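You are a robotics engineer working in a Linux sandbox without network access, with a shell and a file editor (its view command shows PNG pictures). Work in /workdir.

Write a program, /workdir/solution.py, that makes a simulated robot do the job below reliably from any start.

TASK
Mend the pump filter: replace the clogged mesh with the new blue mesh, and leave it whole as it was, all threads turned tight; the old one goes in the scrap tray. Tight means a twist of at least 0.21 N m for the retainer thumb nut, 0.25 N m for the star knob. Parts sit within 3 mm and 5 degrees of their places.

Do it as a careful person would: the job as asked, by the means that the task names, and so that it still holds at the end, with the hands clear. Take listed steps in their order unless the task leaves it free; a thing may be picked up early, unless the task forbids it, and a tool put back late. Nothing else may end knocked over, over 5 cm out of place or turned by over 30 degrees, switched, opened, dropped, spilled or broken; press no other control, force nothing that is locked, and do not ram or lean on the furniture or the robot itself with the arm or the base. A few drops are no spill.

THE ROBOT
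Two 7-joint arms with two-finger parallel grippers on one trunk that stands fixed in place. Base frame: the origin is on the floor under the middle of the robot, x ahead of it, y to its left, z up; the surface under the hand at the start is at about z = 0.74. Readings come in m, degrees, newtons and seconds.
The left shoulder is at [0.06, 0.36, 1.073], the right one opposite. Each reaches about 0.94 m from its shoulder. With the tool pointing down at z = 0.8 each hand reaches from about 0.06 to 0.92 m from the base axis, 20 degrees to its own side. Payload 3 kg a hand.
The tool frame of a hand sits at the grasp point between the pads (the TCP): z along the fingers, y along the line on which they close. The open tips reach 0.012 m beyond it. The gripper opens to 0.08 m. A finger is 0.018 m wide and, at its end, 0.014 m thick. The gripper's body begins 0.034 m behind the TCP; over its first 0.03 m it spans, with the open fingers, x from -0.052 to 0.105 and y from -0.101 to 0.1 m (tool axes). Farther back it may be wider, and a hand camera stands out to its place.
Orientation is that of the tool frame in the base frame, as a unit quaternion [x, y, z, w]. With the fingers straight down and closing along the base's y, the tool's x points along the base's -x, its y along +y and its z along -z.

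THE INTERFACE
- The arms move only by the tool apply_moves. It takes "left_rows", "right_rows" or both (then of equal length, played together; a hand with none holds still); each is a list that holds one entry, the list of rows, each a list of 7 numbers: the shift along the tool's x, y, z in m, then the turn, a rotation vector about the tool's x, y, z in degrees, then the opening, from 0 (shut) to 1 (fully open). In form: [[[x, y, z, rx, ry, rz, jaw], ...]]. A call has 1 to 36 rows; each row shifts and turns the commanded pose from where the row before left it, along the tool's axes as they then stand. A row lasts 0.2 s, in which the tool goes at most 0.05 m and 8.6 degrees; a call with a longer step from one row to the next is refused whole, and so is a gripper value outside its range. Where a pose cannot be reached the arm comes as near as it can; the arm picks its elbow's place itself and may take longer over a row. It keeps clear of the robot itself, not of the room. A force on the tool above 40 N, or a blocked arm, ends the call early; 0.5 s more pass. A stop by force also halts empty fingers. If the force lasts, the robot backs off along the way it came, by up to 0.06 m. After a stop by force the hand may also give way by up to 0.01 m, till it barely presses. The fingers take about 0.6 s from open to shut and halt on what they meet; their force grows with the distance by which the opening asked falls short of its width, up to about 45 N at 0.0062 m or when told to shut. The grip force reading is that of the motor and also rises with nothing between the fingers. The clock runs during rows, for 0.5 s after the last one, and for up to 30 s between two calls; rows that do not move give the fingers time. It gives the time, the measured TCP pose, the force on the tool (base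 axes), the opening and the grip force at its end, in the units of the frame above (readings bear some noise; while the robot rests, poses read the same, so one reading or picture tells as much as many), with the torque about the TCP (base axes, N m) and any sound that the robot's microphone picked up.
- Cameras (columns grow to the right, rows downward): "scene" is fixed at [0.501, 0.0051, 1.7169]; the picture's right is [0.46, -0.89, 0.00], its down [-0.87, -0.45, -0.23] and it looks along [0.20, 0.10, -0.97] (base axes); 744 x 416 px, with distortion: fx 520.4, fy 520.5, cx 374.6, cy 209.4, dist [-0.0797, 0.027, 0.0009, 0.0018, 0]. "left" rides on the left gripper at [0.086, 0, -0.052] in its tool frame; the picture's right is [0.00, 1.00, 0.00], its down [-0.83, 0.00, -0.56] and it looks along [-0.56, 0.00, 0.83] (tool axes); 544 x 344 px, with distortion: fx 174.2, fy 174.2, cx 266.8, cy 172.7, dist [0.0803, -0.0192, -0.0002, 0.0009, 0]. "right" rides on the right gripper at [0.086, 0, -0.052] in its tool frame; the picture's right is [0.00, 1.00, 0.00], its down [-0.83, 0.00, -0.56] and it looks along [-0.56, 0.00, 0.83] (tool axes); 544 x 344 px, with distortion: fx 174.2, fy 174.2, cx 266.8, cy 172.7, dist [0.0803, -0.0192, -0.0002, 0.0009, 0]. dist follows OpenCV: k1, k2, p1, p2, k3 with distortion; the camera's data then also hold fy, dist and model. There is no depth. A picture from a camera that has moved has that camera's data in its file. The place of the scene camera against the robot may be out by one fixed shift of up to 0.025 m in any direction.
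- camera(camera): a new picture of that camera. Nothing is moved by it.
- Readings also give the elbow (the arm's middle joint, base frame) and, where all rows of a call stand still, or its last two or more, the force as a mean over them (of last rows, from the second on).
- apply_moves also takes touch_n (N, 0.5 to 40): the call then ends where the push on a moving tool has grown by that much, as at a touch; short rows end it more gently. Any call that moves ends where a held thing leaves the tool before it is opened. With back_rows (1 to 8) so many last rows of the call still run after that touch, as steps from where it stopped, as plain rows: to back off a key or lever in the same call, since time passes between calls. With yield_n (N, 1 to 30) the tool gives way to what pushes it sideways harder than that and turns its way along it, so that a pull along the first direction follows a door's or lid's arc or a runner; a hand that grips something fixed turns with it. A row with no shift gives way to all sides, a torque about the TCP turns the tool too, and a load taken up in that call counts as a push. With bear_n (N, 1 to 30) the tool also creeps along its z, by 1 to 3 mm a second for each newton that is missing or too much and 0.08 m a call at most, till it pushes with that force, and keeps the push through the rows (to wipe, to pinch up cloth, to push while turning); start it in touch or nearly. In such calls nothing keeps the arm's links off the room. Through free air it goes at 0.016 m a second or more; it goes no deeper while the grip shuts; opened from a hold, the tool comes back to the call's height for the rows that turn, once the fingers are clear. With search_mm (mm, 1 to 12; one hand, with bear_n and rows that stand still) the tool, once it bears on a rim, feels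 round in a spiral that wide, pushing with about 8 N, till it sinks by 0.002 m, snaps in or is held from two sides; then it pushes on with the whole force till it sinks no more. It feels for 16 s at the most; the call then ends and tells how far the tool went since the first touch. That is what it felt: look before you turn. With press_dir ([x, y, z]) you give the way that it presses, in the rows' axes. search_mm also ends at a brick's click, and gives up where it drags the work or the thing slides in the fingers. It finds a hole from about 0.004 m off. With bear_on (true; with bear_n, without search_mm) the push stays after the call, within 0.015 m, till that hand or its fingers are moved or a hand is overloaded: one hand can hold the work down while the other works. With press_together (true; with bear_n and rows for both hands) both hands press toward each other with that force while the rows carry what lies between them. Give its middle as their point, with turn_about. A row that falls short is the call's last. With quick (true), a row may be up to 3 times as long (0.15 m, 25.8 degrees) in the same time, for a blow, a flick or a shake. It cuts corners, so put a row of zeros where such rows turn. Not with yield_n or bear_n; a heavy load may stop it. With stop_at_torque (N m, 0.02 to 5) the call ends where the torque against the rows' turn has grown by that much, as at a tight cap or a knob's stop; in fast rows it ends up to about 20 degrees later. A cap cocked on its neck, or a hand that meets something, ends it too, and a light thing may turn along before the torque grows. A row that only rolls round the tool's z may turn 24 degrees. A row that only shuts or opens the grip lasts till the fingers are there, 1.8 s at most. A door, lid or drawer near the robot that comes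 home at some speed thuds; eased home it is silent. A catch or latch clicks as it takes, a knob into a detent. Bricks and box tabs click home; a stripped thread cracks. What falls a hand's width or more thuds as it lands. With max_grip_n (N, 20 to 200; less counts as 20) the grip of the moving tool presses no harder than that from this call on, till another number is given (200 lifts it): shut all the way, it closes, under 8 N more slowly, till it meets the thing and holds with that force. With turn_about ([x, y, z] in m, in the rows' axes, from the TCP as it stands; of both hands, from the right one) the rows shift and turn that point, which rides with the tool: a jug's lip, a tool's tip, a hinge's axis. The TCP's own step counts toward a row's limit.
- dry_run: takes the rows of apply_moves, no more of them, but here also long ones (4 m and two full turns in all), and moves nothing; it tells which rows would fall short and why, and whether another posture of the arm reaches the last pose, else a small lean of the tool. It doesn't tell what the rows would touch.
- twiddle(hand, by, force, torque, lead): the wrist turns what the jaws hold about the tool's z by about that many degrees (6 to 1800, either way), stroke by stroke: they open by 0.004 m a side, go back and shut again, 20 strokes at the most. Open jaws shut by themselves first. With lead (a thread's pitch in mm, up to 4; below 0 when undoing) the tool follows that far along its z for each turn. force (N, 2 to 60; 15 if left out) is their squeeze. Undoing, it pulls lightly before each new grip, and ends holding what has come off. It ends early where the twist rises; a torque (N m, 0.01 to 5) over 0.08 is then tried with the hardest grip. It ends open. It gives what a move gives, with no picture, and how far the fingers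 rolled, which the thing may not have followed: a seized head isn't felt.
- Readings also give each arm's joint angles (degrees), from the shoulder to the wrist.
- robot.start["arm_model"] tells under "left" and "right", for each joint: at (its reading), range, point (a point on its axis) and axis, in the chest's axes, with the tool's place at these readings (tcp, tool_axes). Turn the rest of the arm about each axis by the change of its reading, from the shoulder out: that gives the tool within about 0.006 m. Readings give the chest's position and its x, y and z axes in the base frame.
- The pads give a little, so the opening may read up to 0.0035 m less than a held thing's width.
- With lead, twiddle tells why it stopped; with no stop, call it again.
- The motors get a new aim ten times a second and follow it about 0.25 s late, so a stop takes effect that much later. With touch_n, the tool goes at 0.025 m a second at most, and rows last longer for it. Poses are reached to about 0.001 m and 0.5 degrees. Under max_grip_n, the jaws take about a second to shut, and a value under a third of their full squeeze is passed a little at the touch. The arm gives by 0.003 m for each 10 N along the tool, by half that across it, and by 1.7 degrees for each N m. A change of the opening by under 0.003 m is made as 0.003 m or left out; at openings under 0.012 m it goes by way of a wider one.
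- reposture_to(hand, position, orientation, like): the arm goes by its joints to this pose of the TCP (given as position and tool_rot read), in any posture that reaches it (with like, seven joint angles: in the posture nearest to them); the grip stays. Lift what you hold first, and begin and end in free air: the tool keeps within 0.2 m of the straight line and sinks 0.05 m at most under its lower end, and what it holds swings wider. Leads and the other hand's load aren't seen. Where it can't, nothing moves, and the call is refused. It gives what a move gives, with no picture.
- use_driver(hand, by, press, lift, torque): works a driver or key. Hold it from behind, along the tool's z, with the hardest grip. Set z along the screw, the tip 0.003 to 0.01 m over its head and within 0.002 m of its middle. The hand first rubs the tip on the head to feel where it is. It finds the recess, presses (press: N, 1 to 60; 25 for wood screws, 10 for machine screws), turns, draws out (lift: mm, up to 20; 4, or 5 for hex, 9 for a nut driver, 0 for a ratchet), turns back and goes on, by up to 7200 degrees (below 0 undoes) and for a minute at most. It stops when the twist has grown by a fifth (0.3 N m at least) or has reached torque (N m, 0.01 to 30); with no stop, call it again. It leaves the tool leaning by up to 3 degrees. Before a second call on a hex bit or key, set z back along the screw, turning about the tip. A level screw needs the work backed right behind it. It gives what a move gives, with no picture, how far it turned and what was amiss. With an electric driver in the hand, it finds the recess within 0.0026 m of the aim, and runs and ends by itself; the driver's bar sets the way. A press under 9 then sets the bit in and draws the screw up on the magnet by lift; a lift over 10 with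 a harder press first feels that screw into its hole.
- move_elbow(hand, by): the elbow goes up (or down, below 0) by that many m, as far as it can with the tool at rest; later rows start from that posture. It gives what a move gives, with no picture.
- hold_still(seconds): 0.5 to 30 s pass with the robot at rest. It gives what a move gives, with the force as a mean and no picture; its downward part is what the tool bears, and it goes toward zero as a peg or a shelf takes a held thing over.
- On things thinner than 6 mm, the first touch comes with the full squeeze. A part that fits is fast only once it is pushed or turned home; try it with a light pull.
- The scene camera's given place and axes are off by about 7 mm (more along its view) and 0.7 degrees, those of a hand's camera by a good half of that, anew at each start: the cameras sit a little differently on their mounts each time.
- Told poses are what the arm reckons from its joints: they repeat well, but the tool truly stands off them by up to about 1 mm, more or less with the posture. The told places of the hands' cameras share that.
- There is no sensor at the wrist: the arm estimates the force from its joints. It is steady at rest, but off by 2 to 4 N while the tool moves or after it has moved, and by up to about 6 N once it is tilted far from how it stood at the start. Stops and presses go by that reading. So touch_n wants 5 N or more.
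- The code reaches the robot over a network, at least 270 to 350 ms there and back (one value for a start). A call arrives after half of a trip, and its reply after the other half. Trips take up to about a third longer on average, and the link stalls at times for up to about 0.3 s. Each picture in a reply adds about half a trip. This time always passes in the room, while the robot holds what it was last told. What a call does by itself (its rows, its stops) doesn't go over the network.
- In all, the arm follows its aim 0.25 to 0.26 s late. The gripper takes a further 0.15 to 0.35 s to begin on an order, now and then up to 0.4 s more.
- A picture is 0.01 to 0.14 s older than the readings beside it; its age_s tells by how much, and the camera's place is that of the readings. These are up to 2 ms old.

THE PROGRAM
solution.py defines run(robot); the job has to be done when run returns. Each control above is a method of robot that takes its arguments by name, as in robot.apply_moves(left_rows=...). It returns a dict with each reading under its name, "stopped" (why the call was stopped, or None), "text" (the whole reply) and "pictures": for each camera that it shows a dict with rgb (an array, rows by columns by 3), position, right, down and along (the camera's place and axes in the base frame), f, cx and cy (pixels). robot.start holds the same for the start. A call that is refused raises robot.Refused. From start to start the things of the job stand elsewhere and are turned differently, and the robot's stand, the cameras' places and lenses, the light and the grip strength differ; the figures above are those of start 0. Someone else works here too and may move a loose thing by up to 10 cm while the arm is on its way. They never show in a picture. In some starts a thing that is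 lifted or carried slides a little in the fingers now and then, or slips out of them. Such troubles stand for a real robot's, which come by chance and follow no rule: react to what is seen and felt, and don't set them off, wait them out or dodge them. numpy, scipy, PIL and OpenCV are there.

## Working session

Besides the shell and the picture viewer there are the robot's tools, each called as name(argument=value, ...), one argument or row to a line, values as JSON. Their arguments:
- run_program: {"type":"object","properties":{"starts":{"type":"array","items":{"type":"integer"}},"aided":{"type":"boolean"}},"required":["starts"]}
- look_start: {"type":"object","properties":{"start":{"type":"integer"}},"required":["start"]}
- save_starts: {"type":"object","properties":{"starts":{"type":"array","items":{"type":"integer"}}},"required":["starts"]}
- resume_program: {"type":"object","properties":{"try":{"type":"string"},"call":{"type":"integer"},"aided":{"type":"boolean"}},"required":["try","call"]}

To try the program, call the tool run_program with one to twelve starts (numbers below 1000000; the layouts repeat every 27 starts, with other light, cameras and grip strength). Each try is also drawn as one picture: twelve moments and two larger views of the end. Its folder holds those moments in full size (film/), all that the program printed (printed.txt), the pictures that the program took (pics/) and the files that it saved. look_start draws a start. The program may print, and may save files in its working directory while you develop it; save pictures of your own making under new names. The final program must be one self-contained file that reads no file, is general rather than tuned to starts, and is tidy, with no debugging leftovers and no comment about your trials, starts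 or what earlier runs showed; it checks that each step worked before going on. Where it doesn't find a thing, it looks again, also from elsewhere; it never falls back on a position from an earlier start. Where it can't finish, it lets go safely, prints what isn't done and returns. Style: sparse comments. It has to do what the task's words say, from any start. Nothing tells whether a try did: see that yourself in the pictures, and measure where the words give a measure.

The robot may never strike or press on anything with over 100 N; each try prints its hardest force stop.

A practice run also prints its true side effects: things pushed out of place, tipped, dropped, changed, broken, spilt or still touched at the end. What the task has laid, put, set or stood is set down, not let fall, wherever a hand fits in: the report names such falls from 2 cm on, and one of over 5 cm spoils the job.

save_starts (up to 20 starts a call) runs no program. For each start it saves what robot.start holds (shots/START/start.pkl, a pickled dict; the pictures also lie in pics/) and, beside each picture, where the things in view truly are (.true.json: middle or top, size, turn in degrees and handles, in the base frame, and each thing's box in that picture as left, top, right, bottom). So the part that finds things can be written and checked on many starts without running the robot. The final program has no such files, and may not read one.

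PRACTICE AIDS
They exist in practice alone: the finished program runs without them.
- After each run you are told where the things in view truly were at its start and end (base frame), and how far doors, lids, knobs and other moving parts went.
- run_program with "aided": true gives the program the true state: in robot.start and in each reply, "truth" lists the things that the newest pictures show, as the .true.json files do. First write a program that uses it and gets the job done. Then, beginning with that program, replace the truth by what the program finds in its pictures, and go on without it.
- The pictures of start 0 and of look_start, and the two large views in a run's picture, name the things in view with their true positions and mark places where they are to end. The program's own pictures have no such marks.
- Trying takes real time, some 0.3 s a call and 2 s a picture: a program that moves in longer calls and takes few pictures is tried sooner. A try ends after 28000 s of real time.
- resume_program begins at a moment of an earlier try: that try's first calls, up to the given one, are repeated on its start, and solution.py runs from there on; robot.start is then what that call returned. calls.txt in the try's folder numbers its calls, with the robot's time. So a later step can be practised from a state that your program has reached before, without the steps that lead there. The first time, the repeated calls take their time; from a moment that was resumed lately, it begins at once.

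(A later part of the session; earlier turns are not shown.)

```bash
cd /workdir; sed -n 480,930p solution.py
```

```text
def rank(part, options, views, count):
    """The poses that agree best by colour, and how well they agree by colour and edges."""
    colours = colour_score(part, options, views)
    kept = np.argsort(-colours)[:count]
    options, colours = options[kept], colours[kept]
    if part is KNOB:
        options = np.vstack([options @ flat(0, 0, 0, spin) for spin in range(0, 60, 12)])
        colours = np.tile(colours, 5)
    return options, edge_score(part, options, views) + 0.5 * colours


def fit_part(part, options, views, spread, axes=np.eye(3)):
    """The best of a stack of poses, refined, and its score. spread holds shifts and turns along axes."""
    options, scores = rank(part, options, views, 300)
    frame = options[scores.argmax()]

    def placed(values):
        return nudged(frame, np.r_[axes @ values[:3], axes @ values[3:6]]) @ flat(0, 0, 0, values[6])

    def contours(values, view):
        return [column[0] for column in part_contours(part, placed(values), view)]

    values, share = fit_edges(views, contours, np.zeros(7), np.r_[spread, 10 * (part is KNOB)], (2.5, 2, 1.5, 1.5))
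    frames = placed(values)
    return frames[0], (share + edge_score(part, frames, views)[0] + colour_score(part, frames, views)[0]) / 3


def lies(frame):
    return abs(frame[..., 2, 2]) < 0.7


def fit_resting(part, frame, views, reach):
    """Refine the pose of a part that rests level or, if that fits clearly better, with one side up on a step."""
    swing = 9 * lies(frame)
    level, score = fit_part(part, around(frame, reach, swing), views, (0.003, 0.003, 0.0003, 0, 0, swing))
    if len(views) < 2:
        return level, score
    step = BOARD_TOP - TABLE
    tilts = circle(np.degrees(step / max(part.length if swing else 2 * part.radius, 0.03)), 0, 8)
    options = np.vstack([around(option, 0.003) for option in nudged(level, np.c_[0 * tilts + step / 2 * UP, tilts])])
    tipped, tipped_score = fit_part(part, options, views, (0.003, 0.003, 0.002, 3, 3, swing))
    return (tipped, tipped_score - 0.04) if tipped_score - 0.04 > score else (level, score)


def attitudes(part, headings):
    """The ways in which a part can rest at the origin: upright, lying along each heading, upside down."""
    found = [flat(0, 0, part.length / 2)]
    found += [pose(part.radius * UP, turn(0, 0, heading) @ turn(0, 90, 0)) for heading in headings]
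    return found + [pose(part.length / 2 * UP, DOWN)] * (not part.two_ended)


def search_part(part, views, floor):
    """Likely poses of a part that rests on one of the floor's points, with their scores, best first."""
    near = np.zeros(len(floor), bool)
    for view in views:
        marked = (view.colour["edge"] > 0) & ((view.colour[part.colour] > 0) | (part is BOWL))
        gaps = cv2.distanceTransform(1 - (marked * view.clear), cv2.DIST_L2, 3)
        pixels = view.project(floor + part.radius * UP)
        away = np.linalg.norm(floor - view.frame[:3, 3], axis=1)
        near |= ((view.read(gaps, pixels) * away / view.focal[0] < part.radius + part.length / 3)
                 & (view.read(view.clear, pixels) > 0) & (away < 0.45))
    if not near.any():
        return []
    best = []
    for attitude in attitudes(part, range(0, 180 if part.two_ended else 360, 15 if part.length > 0.03 else 30)):
        frames, scores = rank(part, pose(floor[near]) @ attitude, views, 500)
        for _ in range(4):
            best.append((scores.max() - 0.1 * lies(attitude), frames[scores.argmax()]))
            scores[distance(frames, best[-1][1]) < part.radius] = -1
    found = []
    for _, frame in sorted(best, key=lambda item: -item[0]):
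        if len(found) < 8 and not any(distance(frame, other) < part.radius and frame[:3, 2] @ other[:3, 2] > 0.8
                                      for other, _ in found):
            found.append(fit_resting(part, frame, views, 0.003))
    return sorted(found, key=lambda item: -item[1])


# ---------------------------------------------------------------- the arms

FULL_OPENING = 0.08
PLAY = 0.014  # how much wider than a part the fingers open
FLANGE, WRIST_OFFSET, UPPER_ARM, FOREARM, FOREARM_BEND = 0.207, 0.088, 0.3266, 0.3928, 12.1
ROLL_LOW, ROLL_HIGH, BEND_LOW = -200, 100, -31
GIVE_ALONG, GIVE_ACROSS = 0.0005, 0.0002  # of the arm, for each newton on the tool

# Points on the gripper's body, camera and wrist: x, y, z and radius
HAND_SHAPE = np.vstack([
    grid((-0.022, 0, 0.022), span(0.1, 0.02), [-0.034], [0]),
    grid((-0.034, 0.034), span(0.1, 0.025), [-0.065], [0]),
    grid([-0.052], (-0.02, 0, 0.02), [-0.05], [0]),
    grid((0.05, 0.075, 0.105), (-0.02, 0, 0.02), (-0.04, -0.07), [0]),
    grid([0], [0], (-0.13, -0.2), [0.055]),
])
FINGER_SHAPE = np.array([(0, 0.012), (0.014, 0.012), (0.02, -0.01), (0.03, -0.03)])  # outwards, z


class Arm:
    """An arm and its commanded pose. Its roll is the last joint's angle; its tilt leans it from plumb."""

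    def __init__(self, robot, side):
        self.robot, self.side, self.reading = robot, side, robot.start
        self.sign = 1 if side == "right" else -1
        self.shoulder = np.add(robot.start["chest position"], robot.start["arm_model"][side]["point"][0])
        self.rest = pose(self.shoulder + (0.36, -0.06 * self.sign, 0), DOWN)
        self.aim = self.pose
        self.opening = FULL_OPENING
        self.mount, self.calibrated, self.balance = np.zeros(6), False, np.ones(3)
        self.balance = white_balance(self.view(robot.start["pictures"][side]))
        self.load, self.load_pose = None, None
        self.haven = None  # a pose in which the load can be set down

    def read(self, name):
        return self.reading[f"{self.side}_{name}"]

    @property
    def pose(self):
        return pose(self.read("position"), Rotation.from_quat(self.read("tool_rot")).as_matrix())

    @property
    def roll(self):
        return self.angles(self.aim[None])[1][0]

    def outward(self, positions):
        return unit((positions - self.shoulder) * (1, 1, 0))

    def angles(self, poses):
        """Tilts and rolls of a stack of poses."""
        tilts = unit(np.cross(-UP, poses[:, :3, 2])) * angle_between(poses[:, :3, 2], -UP)[:, None]
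        yaws = bearing((turns(-tilts) @ poses[:, :3, :3] @ DOWN)[..., 0])
        return tilts, (self.sign * (bearing(self.outward(poses[:, :3, 3])) - yaws) + 230) % 360 - 230

    def compose(self, positions, tilts, rolls):
        yaws = bearing(self.outward(positions)) - self.sign * rolls
        return pose(positions, turns(tilts) @ turns(yaws[:, None] * UP) @ DOWN)

    def plumb(self, frame, roll):
        """The pose at a frame's origin with the fingers straight down."""
        return self.compose(frame[None, :3, 3], np.zeros((1, 3)), np.array([roll]))[0]

    def wrists(self, poses):
        flanges = poses[:, :3, 3] - FLANGE * poses[:, :3, 2]
        return flanges - WRIST_OFFSET * np.cross(poses[:, :3, 2], np.cross(UP, self.outward(flanges)))

    def slack(self, poses):
        """How far each pose lies within the arm's limits, a degree counting as a millimetre."""
        tilts, rolls = self.angles(poses)
        outward = self.outward(poses[:, :3, 3])
        line = self.wrists(poses) - self.shoulder
        length = np.linalg.norm(line, axis=1)
        cosine = (FOREARM ** 2 + length ** 2 - UPPER_ARM ** 2) / (2 * FOREARM * length)
        dip = np.degrees(np.arccos(cosine.clip(-1, 1)) - np.arcsin(line[:, 2] / length)) + FOREARM_BEND
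        lean = (tilts * np.cross(outward, UP)).sum(1)
        bend, aside = 90 - dip - lean, abs((tilts * outward).sum(1))
        swivel = np.degrees(np.arctan2(aside, bend)) * (aside > 6)
        spare = [bend - BEND_LOW, lean + 30, 52 - lean, 55 - swivel, 46 - aside,
                 rolls - swivel - ROLL_LOW + 5, ROLL_HIGH + 5 - rolls - swivel]
        return np.minimum(UPPER_ARM + FOREARM - 0.001 - length, np.min(spare, 0) / 1000)

    def outline(self, poses, opening):
        """Spheres that cover the hand and forearm at each pose, the fingertips first: middles and radii."""
        fingers = [(x, side * (opening / 2 + out), z) for out, z in FINGER_SHAPE
                   for side in (-1, 1) for x in (-0.009, 0.009)]
        wrists = self.wrists(poses)
        forearm = unit(UP * 0.8 - self.outward(wrists))
        points = np.hstack([apply(poses, np.vstack([fingers, HAND_SHAPE[:, :3]])),
                            np.stack([wrists + k * forearm for k in (0, 0.08)], 1)])
        return points, np.r_[np.zeros(len(fingers)), HAND_SHAPE[:, 3], 0.06, 0.06]

    def call(self, control, **arguments):
        """Run a control. Returns why it stopped, or an empty text."""
        self.reading = getattr(self.robot, control)(**arguments)
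        stopped = self.reading["stopped"] or ""
        if self.load and "left the tool" in stopped:
            self.aim = self.pose
            raise Slip(f"the {self.load.name} slipped out of the fingers")
        return stopped

    def play(self, rows, **options):
        """Run rows of shift, turn and opening. Returns whether a stop that was asked for ended them."""
        for first in range(0, len(rows), 36):
            batch = [[*map(float, row[:6]), float(row[6] / FULL_OPENING)] for row in rows[first:first + 36]]
            self.opening = batch[-1][6] * FULL_OPENING
            stopped = self.call("apply_moves", **{f"{self.side}_rows": [batch]}, **options)
            for row in batch:
                self.aim = self.aim @ pose(row[:3], turn(*row[3:6]))
            if "now the measured one" in self.reading["text"] or "yield_n" in options:
                self.aim = self.pose
            elif "bear_n" in options:
                self.aim = self.pose @ flat(0, 0, GIVE_ALONG * options["bear_n"])
            elif stopped:  # a touch, on a plumb line
                self.aim[2, 3] = self.pose[2, 3]
            if stopped and "asked" not in stopped and "search_mm" not in options:
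                raise Mishap(stopped)
            if stopped:
                return True
        return False

    def rows(self, poses, step):
        rows, last = [], self.aim
        for target in poses:
            change = np.linalg.inv(last) @ target
            shift, swing = change[:3, 3], turn_vector(change[:3, :3])
            only_rolls = np.linalg.norm(shift) < 1e-5 and np.linalg.norm(swing[:2]) < 1e-3
            count = int(max(np.linalg.norm(shift) / step, np.linalg.norm(swing) / (23.9 if only_rolls else 8.5))) + 1
            rows += [[*(shift / count) @ turn(*swing * k / count), *swing / count, self.opening] for k in range(count)]
            last = target
        return rows

    def move(self, target, step=0.02, **options):
        return self.play(self.rows([target], step), **options)

    def settle(self, target, within):
        """See that the arm is at a pose. Small errors come from friction, so the aim follows them only in part."""
        for tries_left in (2, 1, 0):
            shift, swing = offset(self.aim, self.pose)
            sideways = min(np.linalg.norm(shift[:2]) / 0.003, 1)
            believed = np.r_[shift * (sideways, sideways, 0.8), swing * min(np.linalg.norm(swing) / 1.2, 1)]
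            self.aim = nudged(self.aim, believed)[0]
            miss, misturn = np.linalg.norm(offset(target, self.pose), axis=1)
            if miss < (within if tries_left else 0.004) and misturn < 2.5:
                return
            if tries_left:
                self.move(target)
        raise Mishap(f"the {self.side} arm fell short of its aim")

    def set_opening(self, opening, **options):
        self.play([[0] * 6 + [opening]], **options)

    def let_go(self):
        self.load = None
        self.set_opening(min(self.read("gripper_width") + PLAY, FULL_OPENING))

    def turn_rows(self, angle, opening, advance=0.0, step=23.9):
        count = int(abs(angle) / step) + 1
        return [[0, 0, advance / count, 0, 0, angle / count, opening]] * count

    def twist(self, angle, torque, part):
        """Screw down the part between the fingers by at most an angle. Returns whether the torque was reached."""
        stopped = self.call("twiddle", hand=self.side, by=angle, force=40, torque=torque, lead=part.pitch * 1000)
        self.aim, self.opening = self.pose, min(self.read("gripper_width"), FULL_OPENING)
        return "torque asked" in stopped

    def view(self, picture=None):
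        picture = picture or self.robot.camera(camera=self.side)["pictures"][self.side]
        return View(picture, self.pose, self.read("gripper_width"), self.mount, self.balance)


# ---------------------------------------------------------------- the bench

@dataclass
class Solid:
    """An upright prism on the table, its footprint a rectangle grown by a radius."""
    frame: np.ndarray
    half: tuple
    radius: float
    top: float

    def gap(self, points):
        local = abs((points[..., :2] - self.frame[:2, 3]) @ self.frame[:2, :2]) - self.half
        return np.linalg.norm(np.maximum(local, 0), axis=-1) + np.minimum(local.max(-1), 0) - self.radius


def part_solid(part, frame):
    footprint = flat(*frame[:2, 3], 0, bearing(frame[:3, 2]))
    if lies(frame):
        return Solid(footprint, (part.length / 2, part.radius), 0, frame[2, 3] + part.radius)
    return Solid(footprint, (0, 0), part.radius, frame[2, 3] + part.length / 2)


def clearance(solids, points, radii, tips=0):
    """Room around each set of spheres, up to 0.025. The first tips of them may come closer from above."""
    gain = np.where(np.arange(len(radii)) < tips, 8, 1)
    room = np.minimum((gain * (points[..., 2] - TABLE) - radii).min(1), 0.025)
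    lowest = points[..., 2].min(0) - radii
    for solid in solids:
        low = lowest < solid.top + 0.025
        gaps = np.maximum(solid.gap(points[:, low]), gain[low] * (points[:, low, 2] - solid.top)) - radii[low]
        room = np.minimum(room, gaps.min(1, initial=1))
    return room


class Scene:
    """Where the things were last seen."""

    def __init__(self):
        self.fixtures = {}
        self.leaflet = None
        self.stack = {part: part.seat for part in (OLD_MESH, RETAINER, NUT, BOWL, KNOB)}  # heights on the stud
        self.loose = {}

    @property
    def block(self):
        return self.fixtures["block"]

    def on_stud(self, height):
        return flat(*self.block[:2, 3], height)

    def floors(self):
        shapes = (("board", BOARD, BOARD_TOP), ("tray", TRAY, TRAY_FLOOR), ("block", PLATE, PLATE_TOP + 0.003),
                  ("block", BODY, BODY_TOP))
        return [Solid(self.fixtures[name], half, 0, top) for name, half, top in shapes if name in self.fixtures]

    def solids(self, without=None, column=True):
        if "block" not in self.fixtures:
            return [Solid(flat(0.75, 0), (0.25, 0.6), 0, STUD_TOP)]
        found = self.floors() + [Solid(self.block, (0.078, 0.013), 0, BODY_TOP)]
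        if column:
            found += [Solid(self.block, (0, 0), 0.006, STUD_TOP), Solid(self.block, (0, 0), 0.014, BODY_TOP + 0.014)]
            found += [part_solid(part, self.on_stud(height)) for part, height in self.stack.items()]
        if "board" in self.fixtures:
            found += [Solid(self.fixtures["board"] @ flat(x, y), (0, 0), 0.012, BOARD_TOP + 0.012)
                      for x, y in grid((-0.077, 0.077), (-0.077, 0.077))]
        if "tray" in self.fixtures:
            for side in (-1, 1):
                found += [Solid(self.fixtures["tray"] @ flat(side * TRAY[0], 0), (0, TRAY[1]), 0.005, TRAY_RIM),
                          Solid(self.fixtures["tray"] @ flat(0, side * TRAY[1]), (TRAY[0], 0), 0.005, TRAY_RIM)]
        return found + [part_solid(part, frame) for part, frame in self.loose.items() if part is not without]

    def floor(self, points):
        """The points, each at the height of the surface under it."""
        points = np.c_[points[:, :2], np.full(len(points), TABLE)]
        for solid in self.floors():
            points[solid.gap(points) < 0, 2] = solid.top
        return points

    def in_tray(self, frame):
        return frame[2, 3] < TRAY_FLOOR + 0.035 and Solid(self.fixtures["tray"], TRAY, 0, 0).gap(frame[:3, 3]) < -0.012

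    def resting_places(self, part, points, headings):
        """Poses in which a part fits on the points, standing or lying along headings, and how roomy they are."""
        points = self.floor(points)
        lying = attitudes(part, [0])[1]
        frames = np.vstack([pose(points) @ standing for standing in attitudes(part, [])]
                           + [pose(points, turns(h[:, None] * UP)) @ lying for h in headings])
        floors = np.resize(points[:, 2], len(frames))
        axes = apply(frames, np.outer((-1, 0, 1), UP * part.length / 2))
        room = np.zeros(len(frames))
        for solid in self.solids(part):
            gap = solid.gap(axes).min(1) - part.radius
            wanted = 0.09 if solid.top > BODY_TOP else 0.025
            room += np.where(solid.top > floors, np.where(gap > 0.008, np.minimum(gap - wanted, 0), -np.inf), 0)
        for other, frame in self.loose.items():
            if other is not part:
                room += np.minimum(distance(frames, frame) - 0.04 - min(2 * part.length, 0.1), 0)
        return frames[room > -np.inf], room[room > -np.inf]

    def tray_places(self, part, arms):
        points = apply(self.fixtures["tray"], grid(span(0.04, 0.01), span(0.02, 0.01), [0]))
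        frames, room = self.resting_places(part, points, [bearing(-arm.outward(points)) for arm in arms])
        return frames, room - distance(frames, self.fixtures["tray"]) - 0.03 * lies(frames)

    def bench_places(self, part, arms):
        """Places to put a part by: best on the board and near the block, else on the table between fixtures."""
        floors = self.floors()
        corners = np.vstack([apply(floor.frame, box(floor.half, 0, 0)) for floor in floors])
        hull = cv2.convexHull(corners[:, :2].astype(np.float32))
        points = apply(self.fixtures["board"], grid(span(0.7, 0.018), span(0.7, 0.018), [0]))
        between = np.array([cv2.pointPolygonTest(hull, (float(x), float(y)), True) > 0.035 for x, y, _ in points])
        gaps = np.array([floor.gap(points) for floor in floors])
        usable = (gaps[0] < -part.radius - 0.018) | (between & (gaps.min(0) > part.radius + 0.015))
        points = points[usable & (self.leaflet.gap(points) > 0.03)]
        headings = [bearing(side * arm.outward(points)) for arm in arms for side in (-1, 1)]
        frames, room = self.resting_places(part, points, headings)
        return frames, room - 0.15 * distance(frames, self.block) + 0.04 * (floors[0].gap(frames[:, :3, 3]) < 0)


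# ---------------------------------------------------------------- choosing grasps

@dataclass(frozen=True)
class Grasp:
    lean: float     # of the hand from the part's axis; above 0 the camera is on the side of the part's top
    height: float   # of the grip on that axis, from the part's middle
    inset: float = 0.0   # how far the grasp point stays short of the axis
    fits_stud: bool = False
    endwise: bool = False
    tips_to: "Grasp" = None  # the part is set down on its edge, and tips over as if it had been held so

    @property
    def hand(self):
        return pose(self.height * UP, turn(0, self.lean, 0) @ DOWN) @ flat(0, 0, -self.inset, 90 * self.endwise)

    def width(self, part):
        return part.length if self.endwise else 2 * part.radius


ON_RIM = Grasp(136, -0.006, 0.0065)
BY_ENDS = (Grasp(90, 0, 0.007, endwise=True), Grasp(-90, 0, 0.007, endwise=True))
MESH_GRASPS = (Grasp(42, 0.018, 0.003, True), Grasp(0, 0.022), Grasp(-25, 0.019), Grasp(-45, 0.02, 0.005),
               Grasp(90, 0, 0.002), Grasp(-90, 0, 0.002), Grasp(-65, 0, 0.003), Grasp(90, 0.02, 0.008), *BY_ENDS)
GRASPS = {
    KNOB: (Grasp(0, 0.0065, 0, True), Grasp(-22, 0.0078), Grasp(90, 0, 0.005, tips_to=Grasp(38, 0.016)),
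           Grasp(154, -0.0075, tips_to=ON_RIM), Grasp(180, -0.005), *BY_ENDS),
    NUT: (Grasp(0, 0.008, 0, True), Grasp(-22, 0.0102), Grasp(90, 0, 0.008, tips_to=Grasp(38, 0.014)),
          Grasp(155, -0.009, tips_to=ON_RIM), Grasp(180, -0.007), *BY_ENDS),
    RETAINER: (Grasp(0, 0.0108, 0, True), Grasp(-22, 0.0122), Grasp(90, 0, 0.006, tips_to=Grasp(38, 0.015)), *BY_ENDS),
    BOWL: (Grasp(0, 0.032, 0, True), Grasp(-12, 0.032, 0, True), Grasp(-45, 0.033), Grasp(135, -0.033), Grasp(90, 0),
           Grasp(-90, 0), Grasp(-65, 0), Grasp(90, 0.03), Grasp(-90, -0.03), Grasp(180, -0.035)),
    OLD_MESH: MESH_GRASPS,
    NEW_MESH: MESH_GRASPS,
}


def stud_lift(part):
    """Rise of a seated part that takes it clear of the stud."""
    return STUD_TOP - part.foot + (0.02 if part.length > 0.03 else 0.013)


def hand_poses(scene, part, arm, grasp, frames, at_stud, thorough=False):
    """For each pose of the part the easiest pose of the hand, and its ease: -inf where there is none."""
    ups = np.where(lies(frames)[:, None], UP, arm.outward(frames[:, :3, 3]))
    axes = frames[:, :3, 2]
    across = unit(np.cross(axes, ups))
    frames = pose(frames[:, :3, 3], np.stack([np.cross(across, axes), across, axes], -1))
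    spins = np.arange(0, 360, 15 if grasp.lean % 180 == 0 or thorough else 180)
    hands = (frames[:, None] @ pose(rotation=turns(spins[:, None] * UP)) @ grasp.hand).reshape(-1, 4, 4)
    slack = np.minimum(arm.slack(hands), arm.slack(shifted(hands, z=stud_lift(part) if at_stud else 0.06)))
    ease = np.full(len(hands), -np.inf)
    reached = np.flatnonzero(slack > -0.001 * at_stud) if grasp.fits_stud or not at_stud else []
    if len(reached):
        points, radii = arm.outline(hands[reached], grasp.width(part) + PLAY)
        room = clearance(scene.solids(part, not at_stud), points, radii, 8)
        tilts, rolls = arm.angles(hands[reached])
        awkward = abs((tilts * arm.outward(hands[reached, :3, 3])).sum(1)) + 100 * abs(hands[reached, 2, 1])
        ease[reached] = (np.where(room > (0.003 if thorough else 0.006), room, -np.inf)
                         + np.minimum(clearance([scene.leaflet], points[:, 16:], radii[16:]), 0)
                         + np.minimum(slack[reached], 0.015) - 5e-4 * awkward - 1e-5 * abs(rolls - arm.roll))
    best = ease.reshape(-1, len(spins)).argmax(1) + np.arange(len(frames)) * len(spins)
    return hands[best], ease[best]


def plan_move(scene, part, source, goal, arms):
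    """The next move that takes a part towards its goal, or None: arm, grasp, both hand poses, where it ends.

    Works back from the goal over places on the bench. A part that is put by must be able to come back.
    """
    holds = [(arm, grasp) for arm in arms for grasp in GRASPS[part]]
    costs = 0.003 * np.arange(len(holds))
    sources = np.array([source] + [source @ pose(rotation=DOWN)] * part.two_ended)
    targets, worth = scene.tray_places(part, arms) if goal == "tray" else (scene.on_stud(part.seat)[None], 0)
    starts = [hand_poses(scene, part, *hold, sources, part in scene.stack, part in scene.loose) for hold in holds]
    ends = [hand_poses(scene, part, arm, grasp.tips_to or grasp, targets, goal != "tray") for arm, grasp in holds]
    for depth in range(5):
        values = np.array([ease + worth for _, ease in ends]) - costs[:, None]
        totals = values.max(1) + [ease.max() for _, ease in starts]
        if totals.max() > -np.inf and (depth or goal != "bench"):
            k = totals.argmax()
            start, end = starts[k][0][starts[k][1].argmax()], ends[k][0][values[k].argmax()]
            return (*holds[k], start, end, "bench" if depth else goal)
        if not depth:
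            places, comfort = scene.bench_places(part, arms)
            picks = [hand_poses(scene, part, *hold, places, False) for hold in holds]
```

```bash
cd /workdir; sed -n 930,1408p solution.py
```

```text
            picks = [hand_poses(scene, part, *hold, places, False) for hold in holds]
            ends = [hand_poses(scene, part, arm, grasp.tips_to, places, False) if grasp.tips_to else pick
                    for (arm, grasp), pick in zip(holds, picks)]
        worth = comfort + np.max([ease + value for (_, ease), value in zip(picks, values.max(1))], 0)
    return None


# ---------------------------------------------------------------- the job

STEPS = ((KNOB, "bench"), (BOWL, "bench"), (NUT, "bench"), (RETAINER, "bench"), (OLD_MESH, "tray"),
         (NEW_MESH, "stud"), (RETAINER, "stud"), (NUT, "stud"), (BOWL, "stud"), (KNOB, "stud"), (OLD_MESH, "tray"))
GRIP_FORCE = {KNOB: 200, BOWL: 45, NUT: 200, RETAINER: 30, OLD_MESH: 25, NEW_MESH: 25}
SEATED, TIGHT = 0.3, 0.45  # twists in N m
STROKE = ROLL_HIGH - ROLL_LOW
THREAD_TURNS = 6
ROUGHLY, CLOSELY = 0.004, 0.0013


class Job:
    def __init__(self, robot):
        self.robot = robot
        self.arms = [Arm(robot, "right"), Arm(robot, "left")]
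        self.scene = Scene()
        self.views = []  # the latest pictures
        self.tight = set()
        self.last_seen = {}  # where parts were when they went missing
        self.unsettled = set()  # parts to set down afresh: they have fallen or are in the way

    # ------------------------------------------------------------ moving

    def travel(self, arm, target):
        """Go to a pose, passing over everything on the way."""
        for other in self.arms:
            if other is not arm and target is not arm.rest and distance(other.aim, other.rest) > 0.01:
                self.travel(other, other.rest)
        ends = np.array([arm.aim, target])
        tilts, rolls = arm.angles(ends)
        first, last = np.c_[ends[:, :3, 3], tilts, rolls]
        step = 0.025 if arm.load else 0.04
        count = int(max(distance(*ends) / step, np.linalg.norm(tilts[1] - tilts[0]) / 6)) + 1
        extra = np.sign(last[6] - first[6]) * max(abs(last[6] - first[6]) - 6 * count - 10, 0)
        descends = arm.load and first[2] > last[2] + 0.05
        start, end, extra = (last, first, -extra) if descends else (first, last, extra)
        rolled = start + extra * np.eye(7)[6]
        rolling = np.linspace(start, rolled, int(abs(extra) / 23) + 2 if extra else 1)
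        route = np.vstack([rolling, np.linspace(rolled, end, count + 1)[1:]])
        if arm.load:  # carry it low
            route[1:-1, 2] = min(first[2] + 0.025, last[2])
        path = arm.compose(route[:, :3], route[:, 3:6], route[:, 6])

        points, radii = arm.outline(path, arm.opening)
        margin = 0.01
        if arm.load:
            part = arm.load
            hull = apply(path @ arm.load_pose, drum(part.radius, -part.length / 2, part.length / 2))
            points, radii = np.hstack([points, hull]), np.r_[radii, np.zeros(hull.shape[1])]
            margin = stud_lift(part) + part.foot - STUD_TOP - 0.002
        under = np.full(points.shape[:2], TABLE)
        for solid in self.scene.solids():
            under = np.maximum(under, np.where(solid.gap(points) < radii + 0.025, solid.top, 0))
        needed = route[:, 2] + np.maximum((under + margin + radii - points[..., 2]).max(1), 0)
        needed = np.maximum(needed, np.maximum(np.r_[needed[1:], 0], np.r_[0, needed[:-1]]))
        needed[:len(rolling)] = needed[:len(rolling)].max()
        path[:, 2, 3] = np.minimum(np.maximum.accumulate(needed), np.maximum.accumulate(needed[::-1])[::-1])
        path = path[::-1] if descends else path
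        poses = [path[0]] * 2 * int(path[0, 2, 3] > first[2] + 0.001) + list(path[1:])
        poses += [path[-1], target] * int(path[-1, 2, 3] > last[2] + 0.001)
        arm.play(arm.rows(poses, step * 1.2))
        arm.settle(target, ROUGHLY)

    def lower(self, arm, target, step=0.005):
        """Go down until something is touched, a little past target at most. Returns the height left."""
        for _ in range(2):
            height = arm.aim[2, 3] - target[2, 3]
            way = [shifted(target, z=z) for z in (height, min(height, 0.005), -0.001, -0.003, -0.005) if z <= height]
            arm.play(arm.rows(way, step), touch_n=6.5)
            height = arm.pose[2, 3] - target[2, 3]
            if height < 0.002:
                break
        return height

    # ------------------------------------------------------------ looking

    def viewpoint(self, arm, point, away, unlike):
        """The best pose from which to look at a point, with a roll unlike the given ones, or None."""
        extra, lean, roll = grid((0, 0.03, 0.07), (0, 12, 25, 38), range(ROLL_LOW, ROLL_HIGH + 1, 15)).T
        outward = arm.outward(point)
        tilts = lean[:, None] * np.cross(outward, UP)
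        hands = arm.compose(point + (away + extra)[:, None] * (turns(tilts) @ UP), tilts, roll)
        solids = self.scene.solids()
        room = clearance(solids, *arm.outline(hands, arm.opening))
        eyes = apply(hands, np.array([[0.086, 0, -0.052]]))
        sight = point + np.linspace(0.1, 0.7, 9)[:, None] * (eyes - point)
        hidden = clearance([solid for solid in solids if solid.gap(point) > 0], sight, np.zeros(9))
        cost = extra + 0.002 * lean + 0.0001 * abs(roll - arm.roll) + 5 * np.maximum(0.018 - hidden, 0)
        cost += 2 * np.maximum(-clearance([self.scene.leaflet], *arm.outline(hands, arm.opening)), 0)
        for other in unlike:
            cost += 0.003 * np.maximum(85 - abs((roll - other + 180) % 360 - 180), 0)
        cost[(room < 0.012) | (arm.slack(hands) < 0.003)] = np.inf
        return hands[cost.argmin()] if cost.min() < np.inf else None

    def snap(self, arm):
        view = arm.view()
        self.views = self.views[-2:] + [view]
        return view

    def look(self, point, away=0.07, arm=None, unlike=()):
        """A picture of a point, and the arm that took it."""
        for arm in [arm] if arm else self.arms:
            hand = self.viewpoint(arm, point, away, unlike)
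            if hand is not None:
                self.travel(arm, hand)
                return self.snap(arm), arm
        raise Mishap("no hand can get a view of the place")

    def look_round(self, point, away, count, arm=None):
        views, rolls = [], []
        for _ in range(count):
            view, arm = self.look(point, away, arm, rolls)
            views.append(view)
            rolls.append(arm.roll)
        return views, arm

    def overviews(self, first=()):
        """Pictures from high up, of place after place along the bench."""
        middle = self.scene.block[:2, 3] if "block" in self.scene.fixtures else (0.74, -0.08)
        tour = middle + np.array([(0, -0.12), (0, 0.08), (-0.02, -0.32), (-0.02, 0.28), (-0.15, -0.15), (-0.15, 0.1)])
        for x, y in [*first, *tour]:
            yield self.look_round(np.array([x, y, TABLE]), 0.21, 2, self.arms[int(y > 0.12)])[0]

    def find(self, name, views):
        """Find the block, board or tray in the views, or else by looking about."""
        place = find_fixture(views, name)
        tour = self.overviews()
        while place is None:
            views = next(tour, None)
            if views is None:
                raise Mishap(f"the {name} was not found")
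            place = find_fixture(views, name)
        self.scene.fixtures[name] = place

    def check_fixture(self, name, arm=None):
        self.find(name, self.look_round(self.scene.fixtures[name][:3, 3] + TABLE * UP, 0.2, 1, arm)[0])

    def column_radius(self):
        return max([0.021] + [part.radius for part in self.scene.stack])

    def measure_block(self):
        """Measure the block's pose from several sides. The first time also finds the camera's mount error."""
        scene, arm, tour = self.scene, self.arms[0], self.overviews()
        for attempt, wanted in enumerate((0.75, 0.7, 0.6, 0.6)):
            views, _ = self.look_round(scene.on_stud(STUD_TOP - 0.04)[:3, 3], 0.09, 2 if arm.calibrated else 4, arm)
            block, score, mount = self.fit_block(arm, views)
            if score < 0.6:
                self.find("block", next(tour) if attempt else views)
                block, score, mount = self.fit_block(arm, views)
            if score >= 0.6:
                scene.fixtures["block"] = block
            if score >= wanted and distance(views[-1].hand, block) < 0.07:
                if not arm.calibrated:
                    arm.mount, arm.calibrated = mount, True
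                return views
        raise Mishap("the block could not be measured")

    def fit_block(self, arm, views):
        """The best fit of the block from starts round its last place: pose, score and mount error."""
        column, fits = self.column_radius(), []
        for x, y in grid((0, -0.008, 0.008), (0, -0.008, 0.008)):
            fit = fit_block(views, shifted(self.scene.block, x, y), column, None if arm.calibrated else np.zeros(6))
            if not arm.calibrated:
                for _ in range(2):
                    fit = fit_block(views, fit[0], column, fit[2], (KNOB.bore, KNOB.seat + KNOB.length / 2))
            fits.append(fit)
            if arm.calibrated and fit[1] > 0.85:
                break
        return max(fits, key=lambda fit: fit[1])

    def search_floor(self, part, views, centre, reach):
        points = self.scene.floor(grid(span(reach, 0.004), span(reach, 0.004)) + centre)
        for other, frame in self.scene.loose.items():
            if other is not part:
                points = points[part_solid(other, frame).gap(points) > 0]
        in_reach = np.min([np.linalg.norm((points - arm.shoulder)[:, :2], axis=1) for arm in self.arms], 0) < 0.92
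        points = points[in_reach & (points[:, 0] > 0.53) & (distance(pose(points), self.scene.block) > 0.025)]
        return search_part(part, views, points)

    def examine(self, part, frame, count):
        """The pose of a loose part from close by, or None if it isn't near the given one."""
        views, rolls, arm, axis = [], [], None, frame[:3, 2]
        for _ in range(3):
            self.scene.loose[part] = frame
            view, arm = self.look(frame[:3, 3], 0.06 + part.length / 2, arm, rolls)
            views = views * arm.calibrated + [view]
            rolls.append(arm.roll)
            found = [fit_resting(part, frame, views, 0.006)] + self.search_floor(part, views, frame[:2, 3], 0.03)
            frame, score = max(found, key=lambda item: item[1])
            if score < 0.45 or score > 0.68 and len(rolls) >= (count if frame[:3, 2] @ axis > 0.98 else 2):
                break
        if score < 0.6:
            self.last_seen[part] = self.scene.loose.pop(part)
            return None
        self.scene.loose[part] = frame
        return frame

    def search(self, part):
        """Look for a loose part: in the latest pictures, where it went missing, and then all over the bench."""
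        tried = []
        first = [self.last_seen[part][:2, 3]] if part in self.last_seen else []
        for views in chain([self.views], self.overviews(first)):
            found = self.search_floor(part, views, self.scene.block[:2, 3] - (0.02, 0.1), 0.6)
            for guess, score in found[:5]:
                if score > 0.54 and all(distance(guess, other) > 0.03 for other in tried):
                    tried.append(guess)
                    with suppress(Mishap):
                        if self.examine(part, guess, 2) is not None:
                            return self.scene.loose[part]
                    self.scene.loose.pop(part, None)
        self.last_seen[part] = self.scene.block
        raise Mishap(f"the {part.name} was not found")

    def find_on_stud(self, part):
        views = self.measure_block()
        heights = np.arange(part.seat - 0.003, STUD_TOP + part.length / 2, 0.001)
        options = np.array([self.scene.on_stud(height) for height in heights])
        frame, score = fit_part(part, options, views, (0.0005, 0.0005, 0.002, 0, 0, 0))
        if score < 0.48:
            return None
        self.scene.stack[part] = part.seat if abs(frame[2, 3] - part.seat) < 0.0025 else frame[2, 3]
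        return self.scene.on_stud(self.scene.stack[part])

    def locate(self, part, count):
        """Where a part is now: on the stud, near its last place, or anywhere on the bench."""
        scene, frame = self.scene, None
        if part in scene.loose:
            frame = self.examine(part, scene.loose[part], count)
        elif part in scene.stack or part in self.last_seen and distance(self.last_seen[part], scene.block) < 0.04:
            frame = self.find_on_stud(part)
            if frame is None:
                scene.stack.pop(part, None)
        return self.search(part) if frame is None else frame

    def survey(self):
        self.views = [arm.view(self.robot.start["pictures"][arm.side]) for arm in self.arms]
        first_views = list(self.views)
        self.scene.leaflet = Solid(flat(1.2, 0), (0, 0), 0, TABLE)
        for name in ("block", "board", "tray"):
            self.find(name, first_views)
        self.scene.leaflet = Solid(flat(*self.scene.block[:2, 3] + (0.29, 0)), (0.15, 0.2), 0, TABLE + 0.25)
        self.measure_block()
        self.views = []
        self.check_fixture("board", self.arms[0])
        self.search(NEW_MESH)

    # ------------------------------------------------------------ handling

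    def grip(self, arm, part, width):
        arm.set_opening(0, max_grip_n=GRIP_FORCE[part])
        if not -0.007 < arm.read("gripper_width") - width < 0.003:
            raise Mishap(f"the fingers missed the {part.name}")

    def reach(self, arm, part, hand, lift):
        """Bring the open fingers down round a part."""
        self.travel(arm, shifted(hand, z=lift))
        for _ in range(2):
            if not arm.move(hand, 0.005, touch_n=8) or arm.pose[2, 3] < hand[2, 3] + 0.003:
                arm.settle(hand, CLOSELY)
                return
        raise Mishap(f"the fingers met something on the way to the {part.name}")

    def wind_back(self, arm, part, height, roll):
        """Let go of a threaded part and take it again at another roll."""
        opening = 2 * part.radius + PLAY
        arm.play([[0] * 6 + [opening]] + arm.turn_rows(arm.sign * (roll - arm.roll), opening))
        arm.settle(arm.aim, ROUGHLY)
        arm.move(arm.plumb(self.scene.on_stud(height), roll))
        self.grip(arm, part, 2 * part.radius)

    def draw_up(self, arm, rise, force):
        """Lift what is held, unless it resists; then it is left where it was. Returns whether it came."""
        start = arm.aim
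        resists = arm.move(shifted(start, z=rise), 0.003 if rise < 0.02 else 0.005, touch_n=force)
        if resists or arm.pose[2, 3] < start[2, 3] + rise - 0.006 or arm.read("wrist_force")[2] < -11:
            arm.move(start, 0.005)
            return False
        return True

    def loosen(self, arm, angle):
        """Break a thread loose. Pressed straight down, with no push aside, the block does not turn along."""
        still = [[0] * 7] * 4
        arm.play(still, bear_n=15)
        aside = np.multiply(arm.read("wrist_force"), (1, 1, 0)) @ arm.aim[:3, :3]
        arm.play([[*GIVE_ACROSS * aside, 0, 0, 0, 0], *still, *arm.turn_rows(-angle, 0, step=10)], bear_n=15)
        arm.move(arm.pose)

    def unscrew(self, arm, part, grasp):
        height, start = self.scene.stack[part], ROLL_HIGH if arm.sign > 0 else ROLL_LOW
        top = max(part.seat + THREAD_TURNS * part.pitch, height)
        self.loosen(arm, 70)
        height += part.pitch * 70 / 360
        for _ in range(14):
            self.wind_back(arm, part, min(height, top) + grasp.height, start)
            arm.play([[0] * 7] + arm.turn_rows(-STROKE, 0), yield_n=3)  # a stiff hand would walk the block round
            height += part.pitch * STROKE / 360
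            if height > top and self.draw_up(arm, 0.014, 8):
                return
        raise Mishap(f"the {part.name} does not come off")

    def screw_down(self, arm, part, grasp):
        """Run a part down from the start of its thread, and tighten it."""
        start = ROLL_LOW if arm.sign > 0 else ROLL_HIGH
        seat = part.seat + grasp.height
        for left in np.arange(THREAD_TURNS - STROKE / 360, 0.5, -STROKE / 360):
            stopped = arm.play(arm.turn_rows(STROKE, 0, part.pitch * STROKE / 360), stop_at_torque=TIGHT)
            self.wind_back(arm, part, seat + left * part.pitch, start)
            if stopped:
                break
        for _ in range(5):
            # The fingers may slide before the last twist is reached; the lesser one is then tried again.
            if arm.twist(720, SEATED, part) and (arm.twist(25, TIGHT, part) or arm.twist(25, SEATED, part)):
                self.tight.add(part)
                return
            self.wind_back(arm, part, seat, start)
        raise Mishap(f"the {part.name} does not come tight")

    def pick(self, arm, part, grasp, hand):
        scene = self.scene
        threaded = part in scene.stack and part.pitch
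        if threaded:
            hand = arm.plumb(hand, ROLL_HIGH if arm.sign > 0 else ROLL_LOW)
        top = STUD_TOP if part in scene.stack else part_solid(part, scene.loose[part]).top
        arm.opening = grasp.width(part) + PLAY
        self.reach(arm, part, hand, max(top + 0.024 - hand[2, 3], 0.02))
        self.grip(arm, part, grasp.width(part))
        if threaded:
            self.tight.discard(part)
            self.unscrew(arm, part, grasp)
        scene.stack.pop(part, None)
        scene.loose.pop(part, None)
        arm.load, arm.load_pose = part, np.linalg.inv(grasp.hand)
        self.lift_off(arm)

    def lift_off(self, arm):
        """Draw the held part straight up if it is on the stud."""
        part, frame = arm.load, arm.aim @ arm.load_pose
        rise = part.seat + stud_lift(part) - frame[2, 3]
        if rise > 0.001 and distance(frame, self.scene.block) < 0.015 and not self.draw_up(arm, rise, 13):
            self.scene.stack[part] = frame[2, 3]
            arm.let_go()
            raise Mishap(f"the {part.name} sticks on the stud")

    def put_down(self, arm, hand):
        part = arm.load
        self.travel(arm, shifted(hand, z=0.03))
        self.lower(arm, hand)
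        self.scene.loose[part] = hand @ arm.load_pose
        self.unsettled.discard(part)
        arm.let_go()

    def put_on_stud(self, arm, grasp, hand):
        scene, part = self.scene, arm.load
        if part.pitch:
            hand = arm.plumb(hand, ROLL_LOW if arm.sign > 0 else ROLL_HIGH)
        self.travel(arm, shifted(hand, z=stud_lift(part)))
        view = arm.view()
        view.hide(apply(view.hand @ arm.load_pose, drum(part.radius, -part.length / 2, part.length / 2)))
        block, score, _ = fit_block([view], scene.block, self.column_radius())
        if score < 0.4 or distance(block, scene.block) > 0.005:
            raise Mishap("the block is not where it was")
        hand = shifted(hand, z=THREAD_TURNS * part.pitch)  # it lands where its thread begins
        tip = STUD_TOP - part.foot - THREAD_TURNS * part.pitch
        if not arm.move(shifted(hand, z=tip + 0.003), 0.004, touch_n=7):
            arm.settle(arm.aim, CLOSELY)
        height = self.lower(arm, hand, 0.0025 if part.pitch else 0.005)
        for force in (8, 12):
            if height > 0.003:
                arm.play([[0] * 7] * 3, bear_n=force, search_mm=4, press_dir=(-UP @ arm.aim[:3, :3]).tolist())
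                height = self.lower(arm, shifted(arm.aim, z=hand[2, 3] - arm.aim[2, 3]))
        if height > tip - 0.0015:
            raise Mishap(f"the {part.name} does not go onto the stud")
        scene.stack[part], arm.load = part.seat, None
        if part.pitch:
            self.screw_down(arm, part, grasp)
        arm.let_go()

    def recover(self):
        """Set down whatever is held, and open the fingers."""
        for arm in self.arms:
            if arm.load:
                self.lift_off(arm)
                self.put_down(arm, arm.haven)
            elif arm.opening < 0.045:
                arm.set_opening(min(max(arm.read("gripper_width") + 0.02, 0.046), FULL_OPENING))

    def note_slip(self):
        for arm in self.arms:
            if arm.load:
                self.last_seen[arm.load] = arm.pose @ arm.load_pose
                self.unsettled.add(arm.load)
                arm.load, self.views = None, []

    def arrived(self, part, frame, goal):
        if part in self.scene.stack:
            return goal == "stud" and self.scene.stack[part] == part.seat and (part in self.tight or not part.pitch)
        if goal == "tray":
            return self.scene.in_tray(frame) and part not in self.unsettled
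        return goal == "bench" and frame[2, 2] > 0.7 and part not in self.unsettled

    def advance(self, part, goal, make_room=True):
        """Make the next move with a part, or return True if it is where it belongs."""
        if goal == "tray":
            self.check_fixture("tray")
        frame = self.locate(part, 1 if goal == "bench" and part not in self.unsettled else 2)
        if self.arrived(part, frame, goal):
            return True
        on_stud = part in self.scene.stack
        stage = "bench" if goal == "stud" and (on_stud or part in self.unsettled) else goal
        plan = (plan_move(self.scene, part, frame, stage, self.arms[:1])
                or plan_move(self.scene, part, frame, stage, self.arms))
        if plan is None:
            for other, place in self.scene.loose.items():
                if other is not part and other.length > 0.03 and distance(place, frame) < 0.125 and make_room:
                    self.unsettled.add(other)
                    self.advance(other, "bench", False)
                    return False
            self.unsettled.discard(part)
            self.last_seen[part] = self.scene.loose.pop(part, frame)
            raise Mishap(f"no hand can move the {part.name} from where it is")
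        arm, grasp, start, end, place = plan
        arm.haven = end if on_stud else start
        self.pick(arm, part, grasp, start)
        if place == "stud":
            self.put_on_stud(arm, grasp, end)
        else:
            self.put_down(arm, end)
        return False

    def bring(self, part, goal):
        """Move a part to the bench, the tray or its seat on the stud, and see that it is there."""
        troubled, mishaps = False, 0
        for _ in range(20):
            try:
                if troubled:
                    self.recover()
                    for lost in self.unsettled - {part, *self.scene.stack, *self.scene.loose}:
                        self.locate(lost, 1)
                    if goal == "stud" and part in self.scene.loose:
                        self.measure_block()
                    troubled = False
                if self.advance(part, goal):
                    return
            except Mishap as mishap:
                print(f"{part.name}: {mishap}")
                if isinstance(mishap, Slip):
                    self.note_slip()
                troubled, mishaps = True, mishaps + 1
                if mishaps > 5:
                    break
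        raise Mishap(f"the {part.name} could not be brought to the {goal}")

    def withdraw(self):
        with suppress(Mishap, self.robot.Refused):
            self.recover()
        for arm in self.arms:
            with suppress(Mishap, self.robot.Refused):
                self.travel(arm, arm.rest)


def run(robot):
    job = Job(robot)
    steps = list(STEPS)
    try:
        job.survey()
        while steps:
            job.bring(*steps[0])
            steps.pop(0)
        print("The filter is mended.")
    except (Mishap, robot.Refused) as trouble:
        print(f"Stopped: {trouble}. Not done:", ", ".join(f"{part.name} to the {goal}" for part, goal in steps))
    job.withdraw()
```

```bash
cd /workdir; cat runs/023_start1008/printed.txt; sed -n 45,80p runs/023_start1008/calls.txt | cut -c1-220; ls runs/023_start1008/pics | head -80 | tr '\n' ' '; cat dev/vt.py | head -60; cat dev/spy.py
```

```text
bowl: the bowl was not found
thumb nut: the thumb nut sticks on the stud
thumb nut: the thumb nut slipped out of the fingers
The filter is mended.
45 121.6 s apply_moves
46 125.5 s apply_moves
47 126.6 s apply_moves
48 128.6 s apply_moves
49 133.3 s apply_moves
50 137.4 s apply_moves
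51 138.4 s apply_moves
52 139.9 s apply_moves
53 144.6 s apply_moves
54 146.4 s apply_moves
55 147.9 s apply_moves
56 155.8 s apply_moves
57 158.7 s apply_moves
58 160.0 s apply_moves
59 161.7 s apply_moves
60 162.0 s camera
61 166.7 s apply_moves
62 167.0 s camera
63 169.3 s apply_moves
64 169.7 s camera
65 187.7 s apply_moves
66 188.1 s camera
67 191.7 s apply_moves
68 192.1 s camera
69 197.5 s apply_moves
70 197.9 s camera
71 201.4 s apply_moves
72 201.7 s camera
73 206.5 s apply_moves
74 206.9 s camera
75 210.6 s apply_moves
76 210.9 s camera
77 216.1 s apply_moves
78 216.4 s camera
79 219.1 s apply_moves
80 219.5 s camera
000_left.json 000_left.png 000_right.json 000_right.png 000_scene.json 000_scene.png 004_right.json 004_right.png 007_right.json 007_right.png 009_right.json 009_right.png 012_right.json 012_right.png 015_right.json 015_right.png 017_right.json 017_right.png 020_right.json 020_right.png 023_right.json 023_right.png 025_right.json 025_right.png 081_right.json 081_right.png 084_right.json 084_right.png 086_right.json 086_right.png 089_right.json 089_right.png 091_right.json 091_right.png 093_right.json 093_right.png 096_right.json 096_right.png 098_right.json 098_right.png 101_right.json 101_right.png 103_right.json 103_right.png 105_right.json 105_right.png 108_right.json 108_right.png 110_right.json 110_right.png 112_right.json 112_right.png 115_right.json 115_right.png 117_right.json 117_right.png 120_right.json 120_right.png 122_right.json 122_right.png 126_left.json 126_left.png 128_left.json 128_left.png 132_right.json 132_right.png 134_right.json 134_right.png 137_right.json 137_right.png 139_right.json 139_right.png 141_right.json 141_right.png 143_right.json 143_right.png 146_right.json 146_right.png 156_right.json 156_right.png import pickle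, numpy as np, sys, time
def LOG(*a):
    if VERB: print(*a)
VERB=True
for f in ('a_base','b_vision','c_parts','d_arm','e_scene','f_job'):
    try: exec(open(f'/workdir/src/{f}.py').read())
    except FileNotFoundError: pass
np.set_printoptions(precision=2, suppress=True, linewidth=200)
def load(r,n): return pickle.load(open(f'/workdir/runs/{r}/x_{n}.pkl','rb'))
def tru(c,name):
    t=c['truth']; t=t['things'] if isinstance(t,dict) else t
    t=[x for x in t if x['name']==name]; return t[0] if t else None
def mkview(c,mount=np.zeros(6),h='right'): 
    v=View(c,pose(c[h+'_p'],c[h+'_R']),c[h+'_w'],mount,c.get('balance',np.ones(3))); v.rgb=v.rgb.clip(0,255).astype(np.uint8); return v
def shot(i,h='right'):
    S=pickle.load(open(f'/workdir/shots/{i}/start.pkl','rb')); c=S['pictures'][h]
    H=pose(S[h+'_position'],Rotation.from_quat(S[h+'_tool_rot']).as_matrix()); v=View(c,H,.08,np.zeros(6),white_balance(View(c,H,.08,np.zeros(6),np.ones(3)))); v.rgb=v.rgb.clip(0,255).astype(np.uint8); return v
def draw(v,items,sc=3,crop=None):
    im=v.rgb[:,:,::-1].copy(); im[v.clear==0]=im[v.clear==0]*0.6+(0,0,60)
    im=cv2.resize(im,None,fx=sc,fy=sc,interpolation=cv2.INTER_CUBIC)
    for px,col in items:
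        for p in px.reshape(-1,2): cv2.circle(im,tuple(np.round((p+.5)*sc-.5).astype(int).tolist()),1,col,-1)
    if crop is not None:
        x,y,w,h=[int(a*sc) for a in crop]; im=np.pad(im,((h,h),(w,w),(0,0)))[max(y,-h)+h:,max(x,-w)+w:][:h,:w]; im=np.pad(im,((0,h-im.shape[0]),(0,w-im.shape[1]),(0,0)))
    return im
def sheet(ims,cols,f='/workdir/tmp/m1.png'):
    ims=list(ims)
    while len(ims)%cols: ims.append(ims[0]*0)
    cv2.imwrite(f,np.vstack([np.hstack(ims[j:j+cols]) for j in range(0,len(ims),cols)]))


import pickle, time
np.set_printoptions(precision=4, suppress=True, linewidth=200)
T0 = time.time()
def LOG(*a):
    with open('log.txt', 'a') as f: print(*a, file=f)
class Spy:
    """Development only: logs each call and keeps each picture with the readings beside it."""
    def __init__(s, robot):
        s.robot, s.start, s.Refused, s.last, s.n, s.seen = robot, robot.start, robot.Refused, robot.start, 0, {}
        s.truth(robot.start)
    def truth(s, r):
        t = r.get('truth')
        for th in (t['things'] if isinstance(t, dict) else t or []):
            if 'centre' not in th or th['centre'][2] < 0.7 and 'mesh' not in th['name'] and 'retainer' not in th['name'] and 'knob' not in th['name'] and 'bowl' not in th['name']: continue
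            k = (tuple(th['centre']), th.get('tilt'), th.get('yaw') if 'block' in th['name'] or th['name'] in ('star knob', 'retainer thumb nut') else 0)
            if s.seen.get(th['name']) != k: LOG('   truth', th['name'], th['centre'], 'yaw', th.get('yaw'), 'tilt', th.get('tilt'))
            s.seen[th['name']] = k
    def camera(s, camera):
        r = s.robot.camera(camera=camera); s.n += 1
        d = dict(r['pictures'][camera]); d['truth'] = r.get('truth'); d['side'] = camera
        for h in ('left', 'right'):
            d[h+'_p'] = np.array(s.last[h+'_position']); d[h+'_R'] = Rotation.from_quat(s.last[h+'_tool_rot']).as_matrix(); d[h+'_w'] = s.last[h+'_gripper_width']
        pickle.dump(d, open('x_%03d.pkl' % s.n, 'wb'))
        LOG('#%d picture' % s.n, camera); s.truth(r)
        return r
    def __getattr__(s, name):
        def call(**k):
            try: r = getattr(s.robot, name)(**k)
            except s.Refused as e:
                LOG('REFUSED', name, e); raise
            s.n += 1
            if 'left_position' not in r:
                LOG('#%d' % s.n, name, r.get('text')); return r
            s.last = r
            h = k.get('hand') or ('left' if 'left_rows' in k else 'right')
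            rows = k.get(h + '_rows', [[]])[0]
            R = Rotation.from_quat(r[h+'_tool_rot']).as_matrix()
            LOG('#%d [%.0f] t %.1f' % (s.n, time.time() - T0, r['clock']), name if name != 'apply_moves' else '%d rows' % len(rows), h[0], ' '.join('%s=%s' % (a, b) for a, b in k.items() if not a.endswith(('rows', 'hand', 'dir'))),
                'p', r[h+'_position'], 'tilt %.1f' % angle_between(R[:, 2], -UP), 'F', r[h+'_wrist_force'], 'Tz', r[h+'_wrist_torque'][2], 'w', r[h+'_gripper_width'], 'g', r[h+'_finger_force'], 'q', [round(q) for q in r[h+'_joint angles'][4:]], 'STOP ' + r['stopped'][:60] if r['stopped'] else '')
            for l in r['text'].split('\n'):
                if not l.startswith(('left_', 'right_', 'chest', 'clock')) and not any(w in l for w in ('allow a turn', 'stops so far', 'as much as was asked')) and l.strip(): LOG('   >>', l[:300])
            return r
        return call
```

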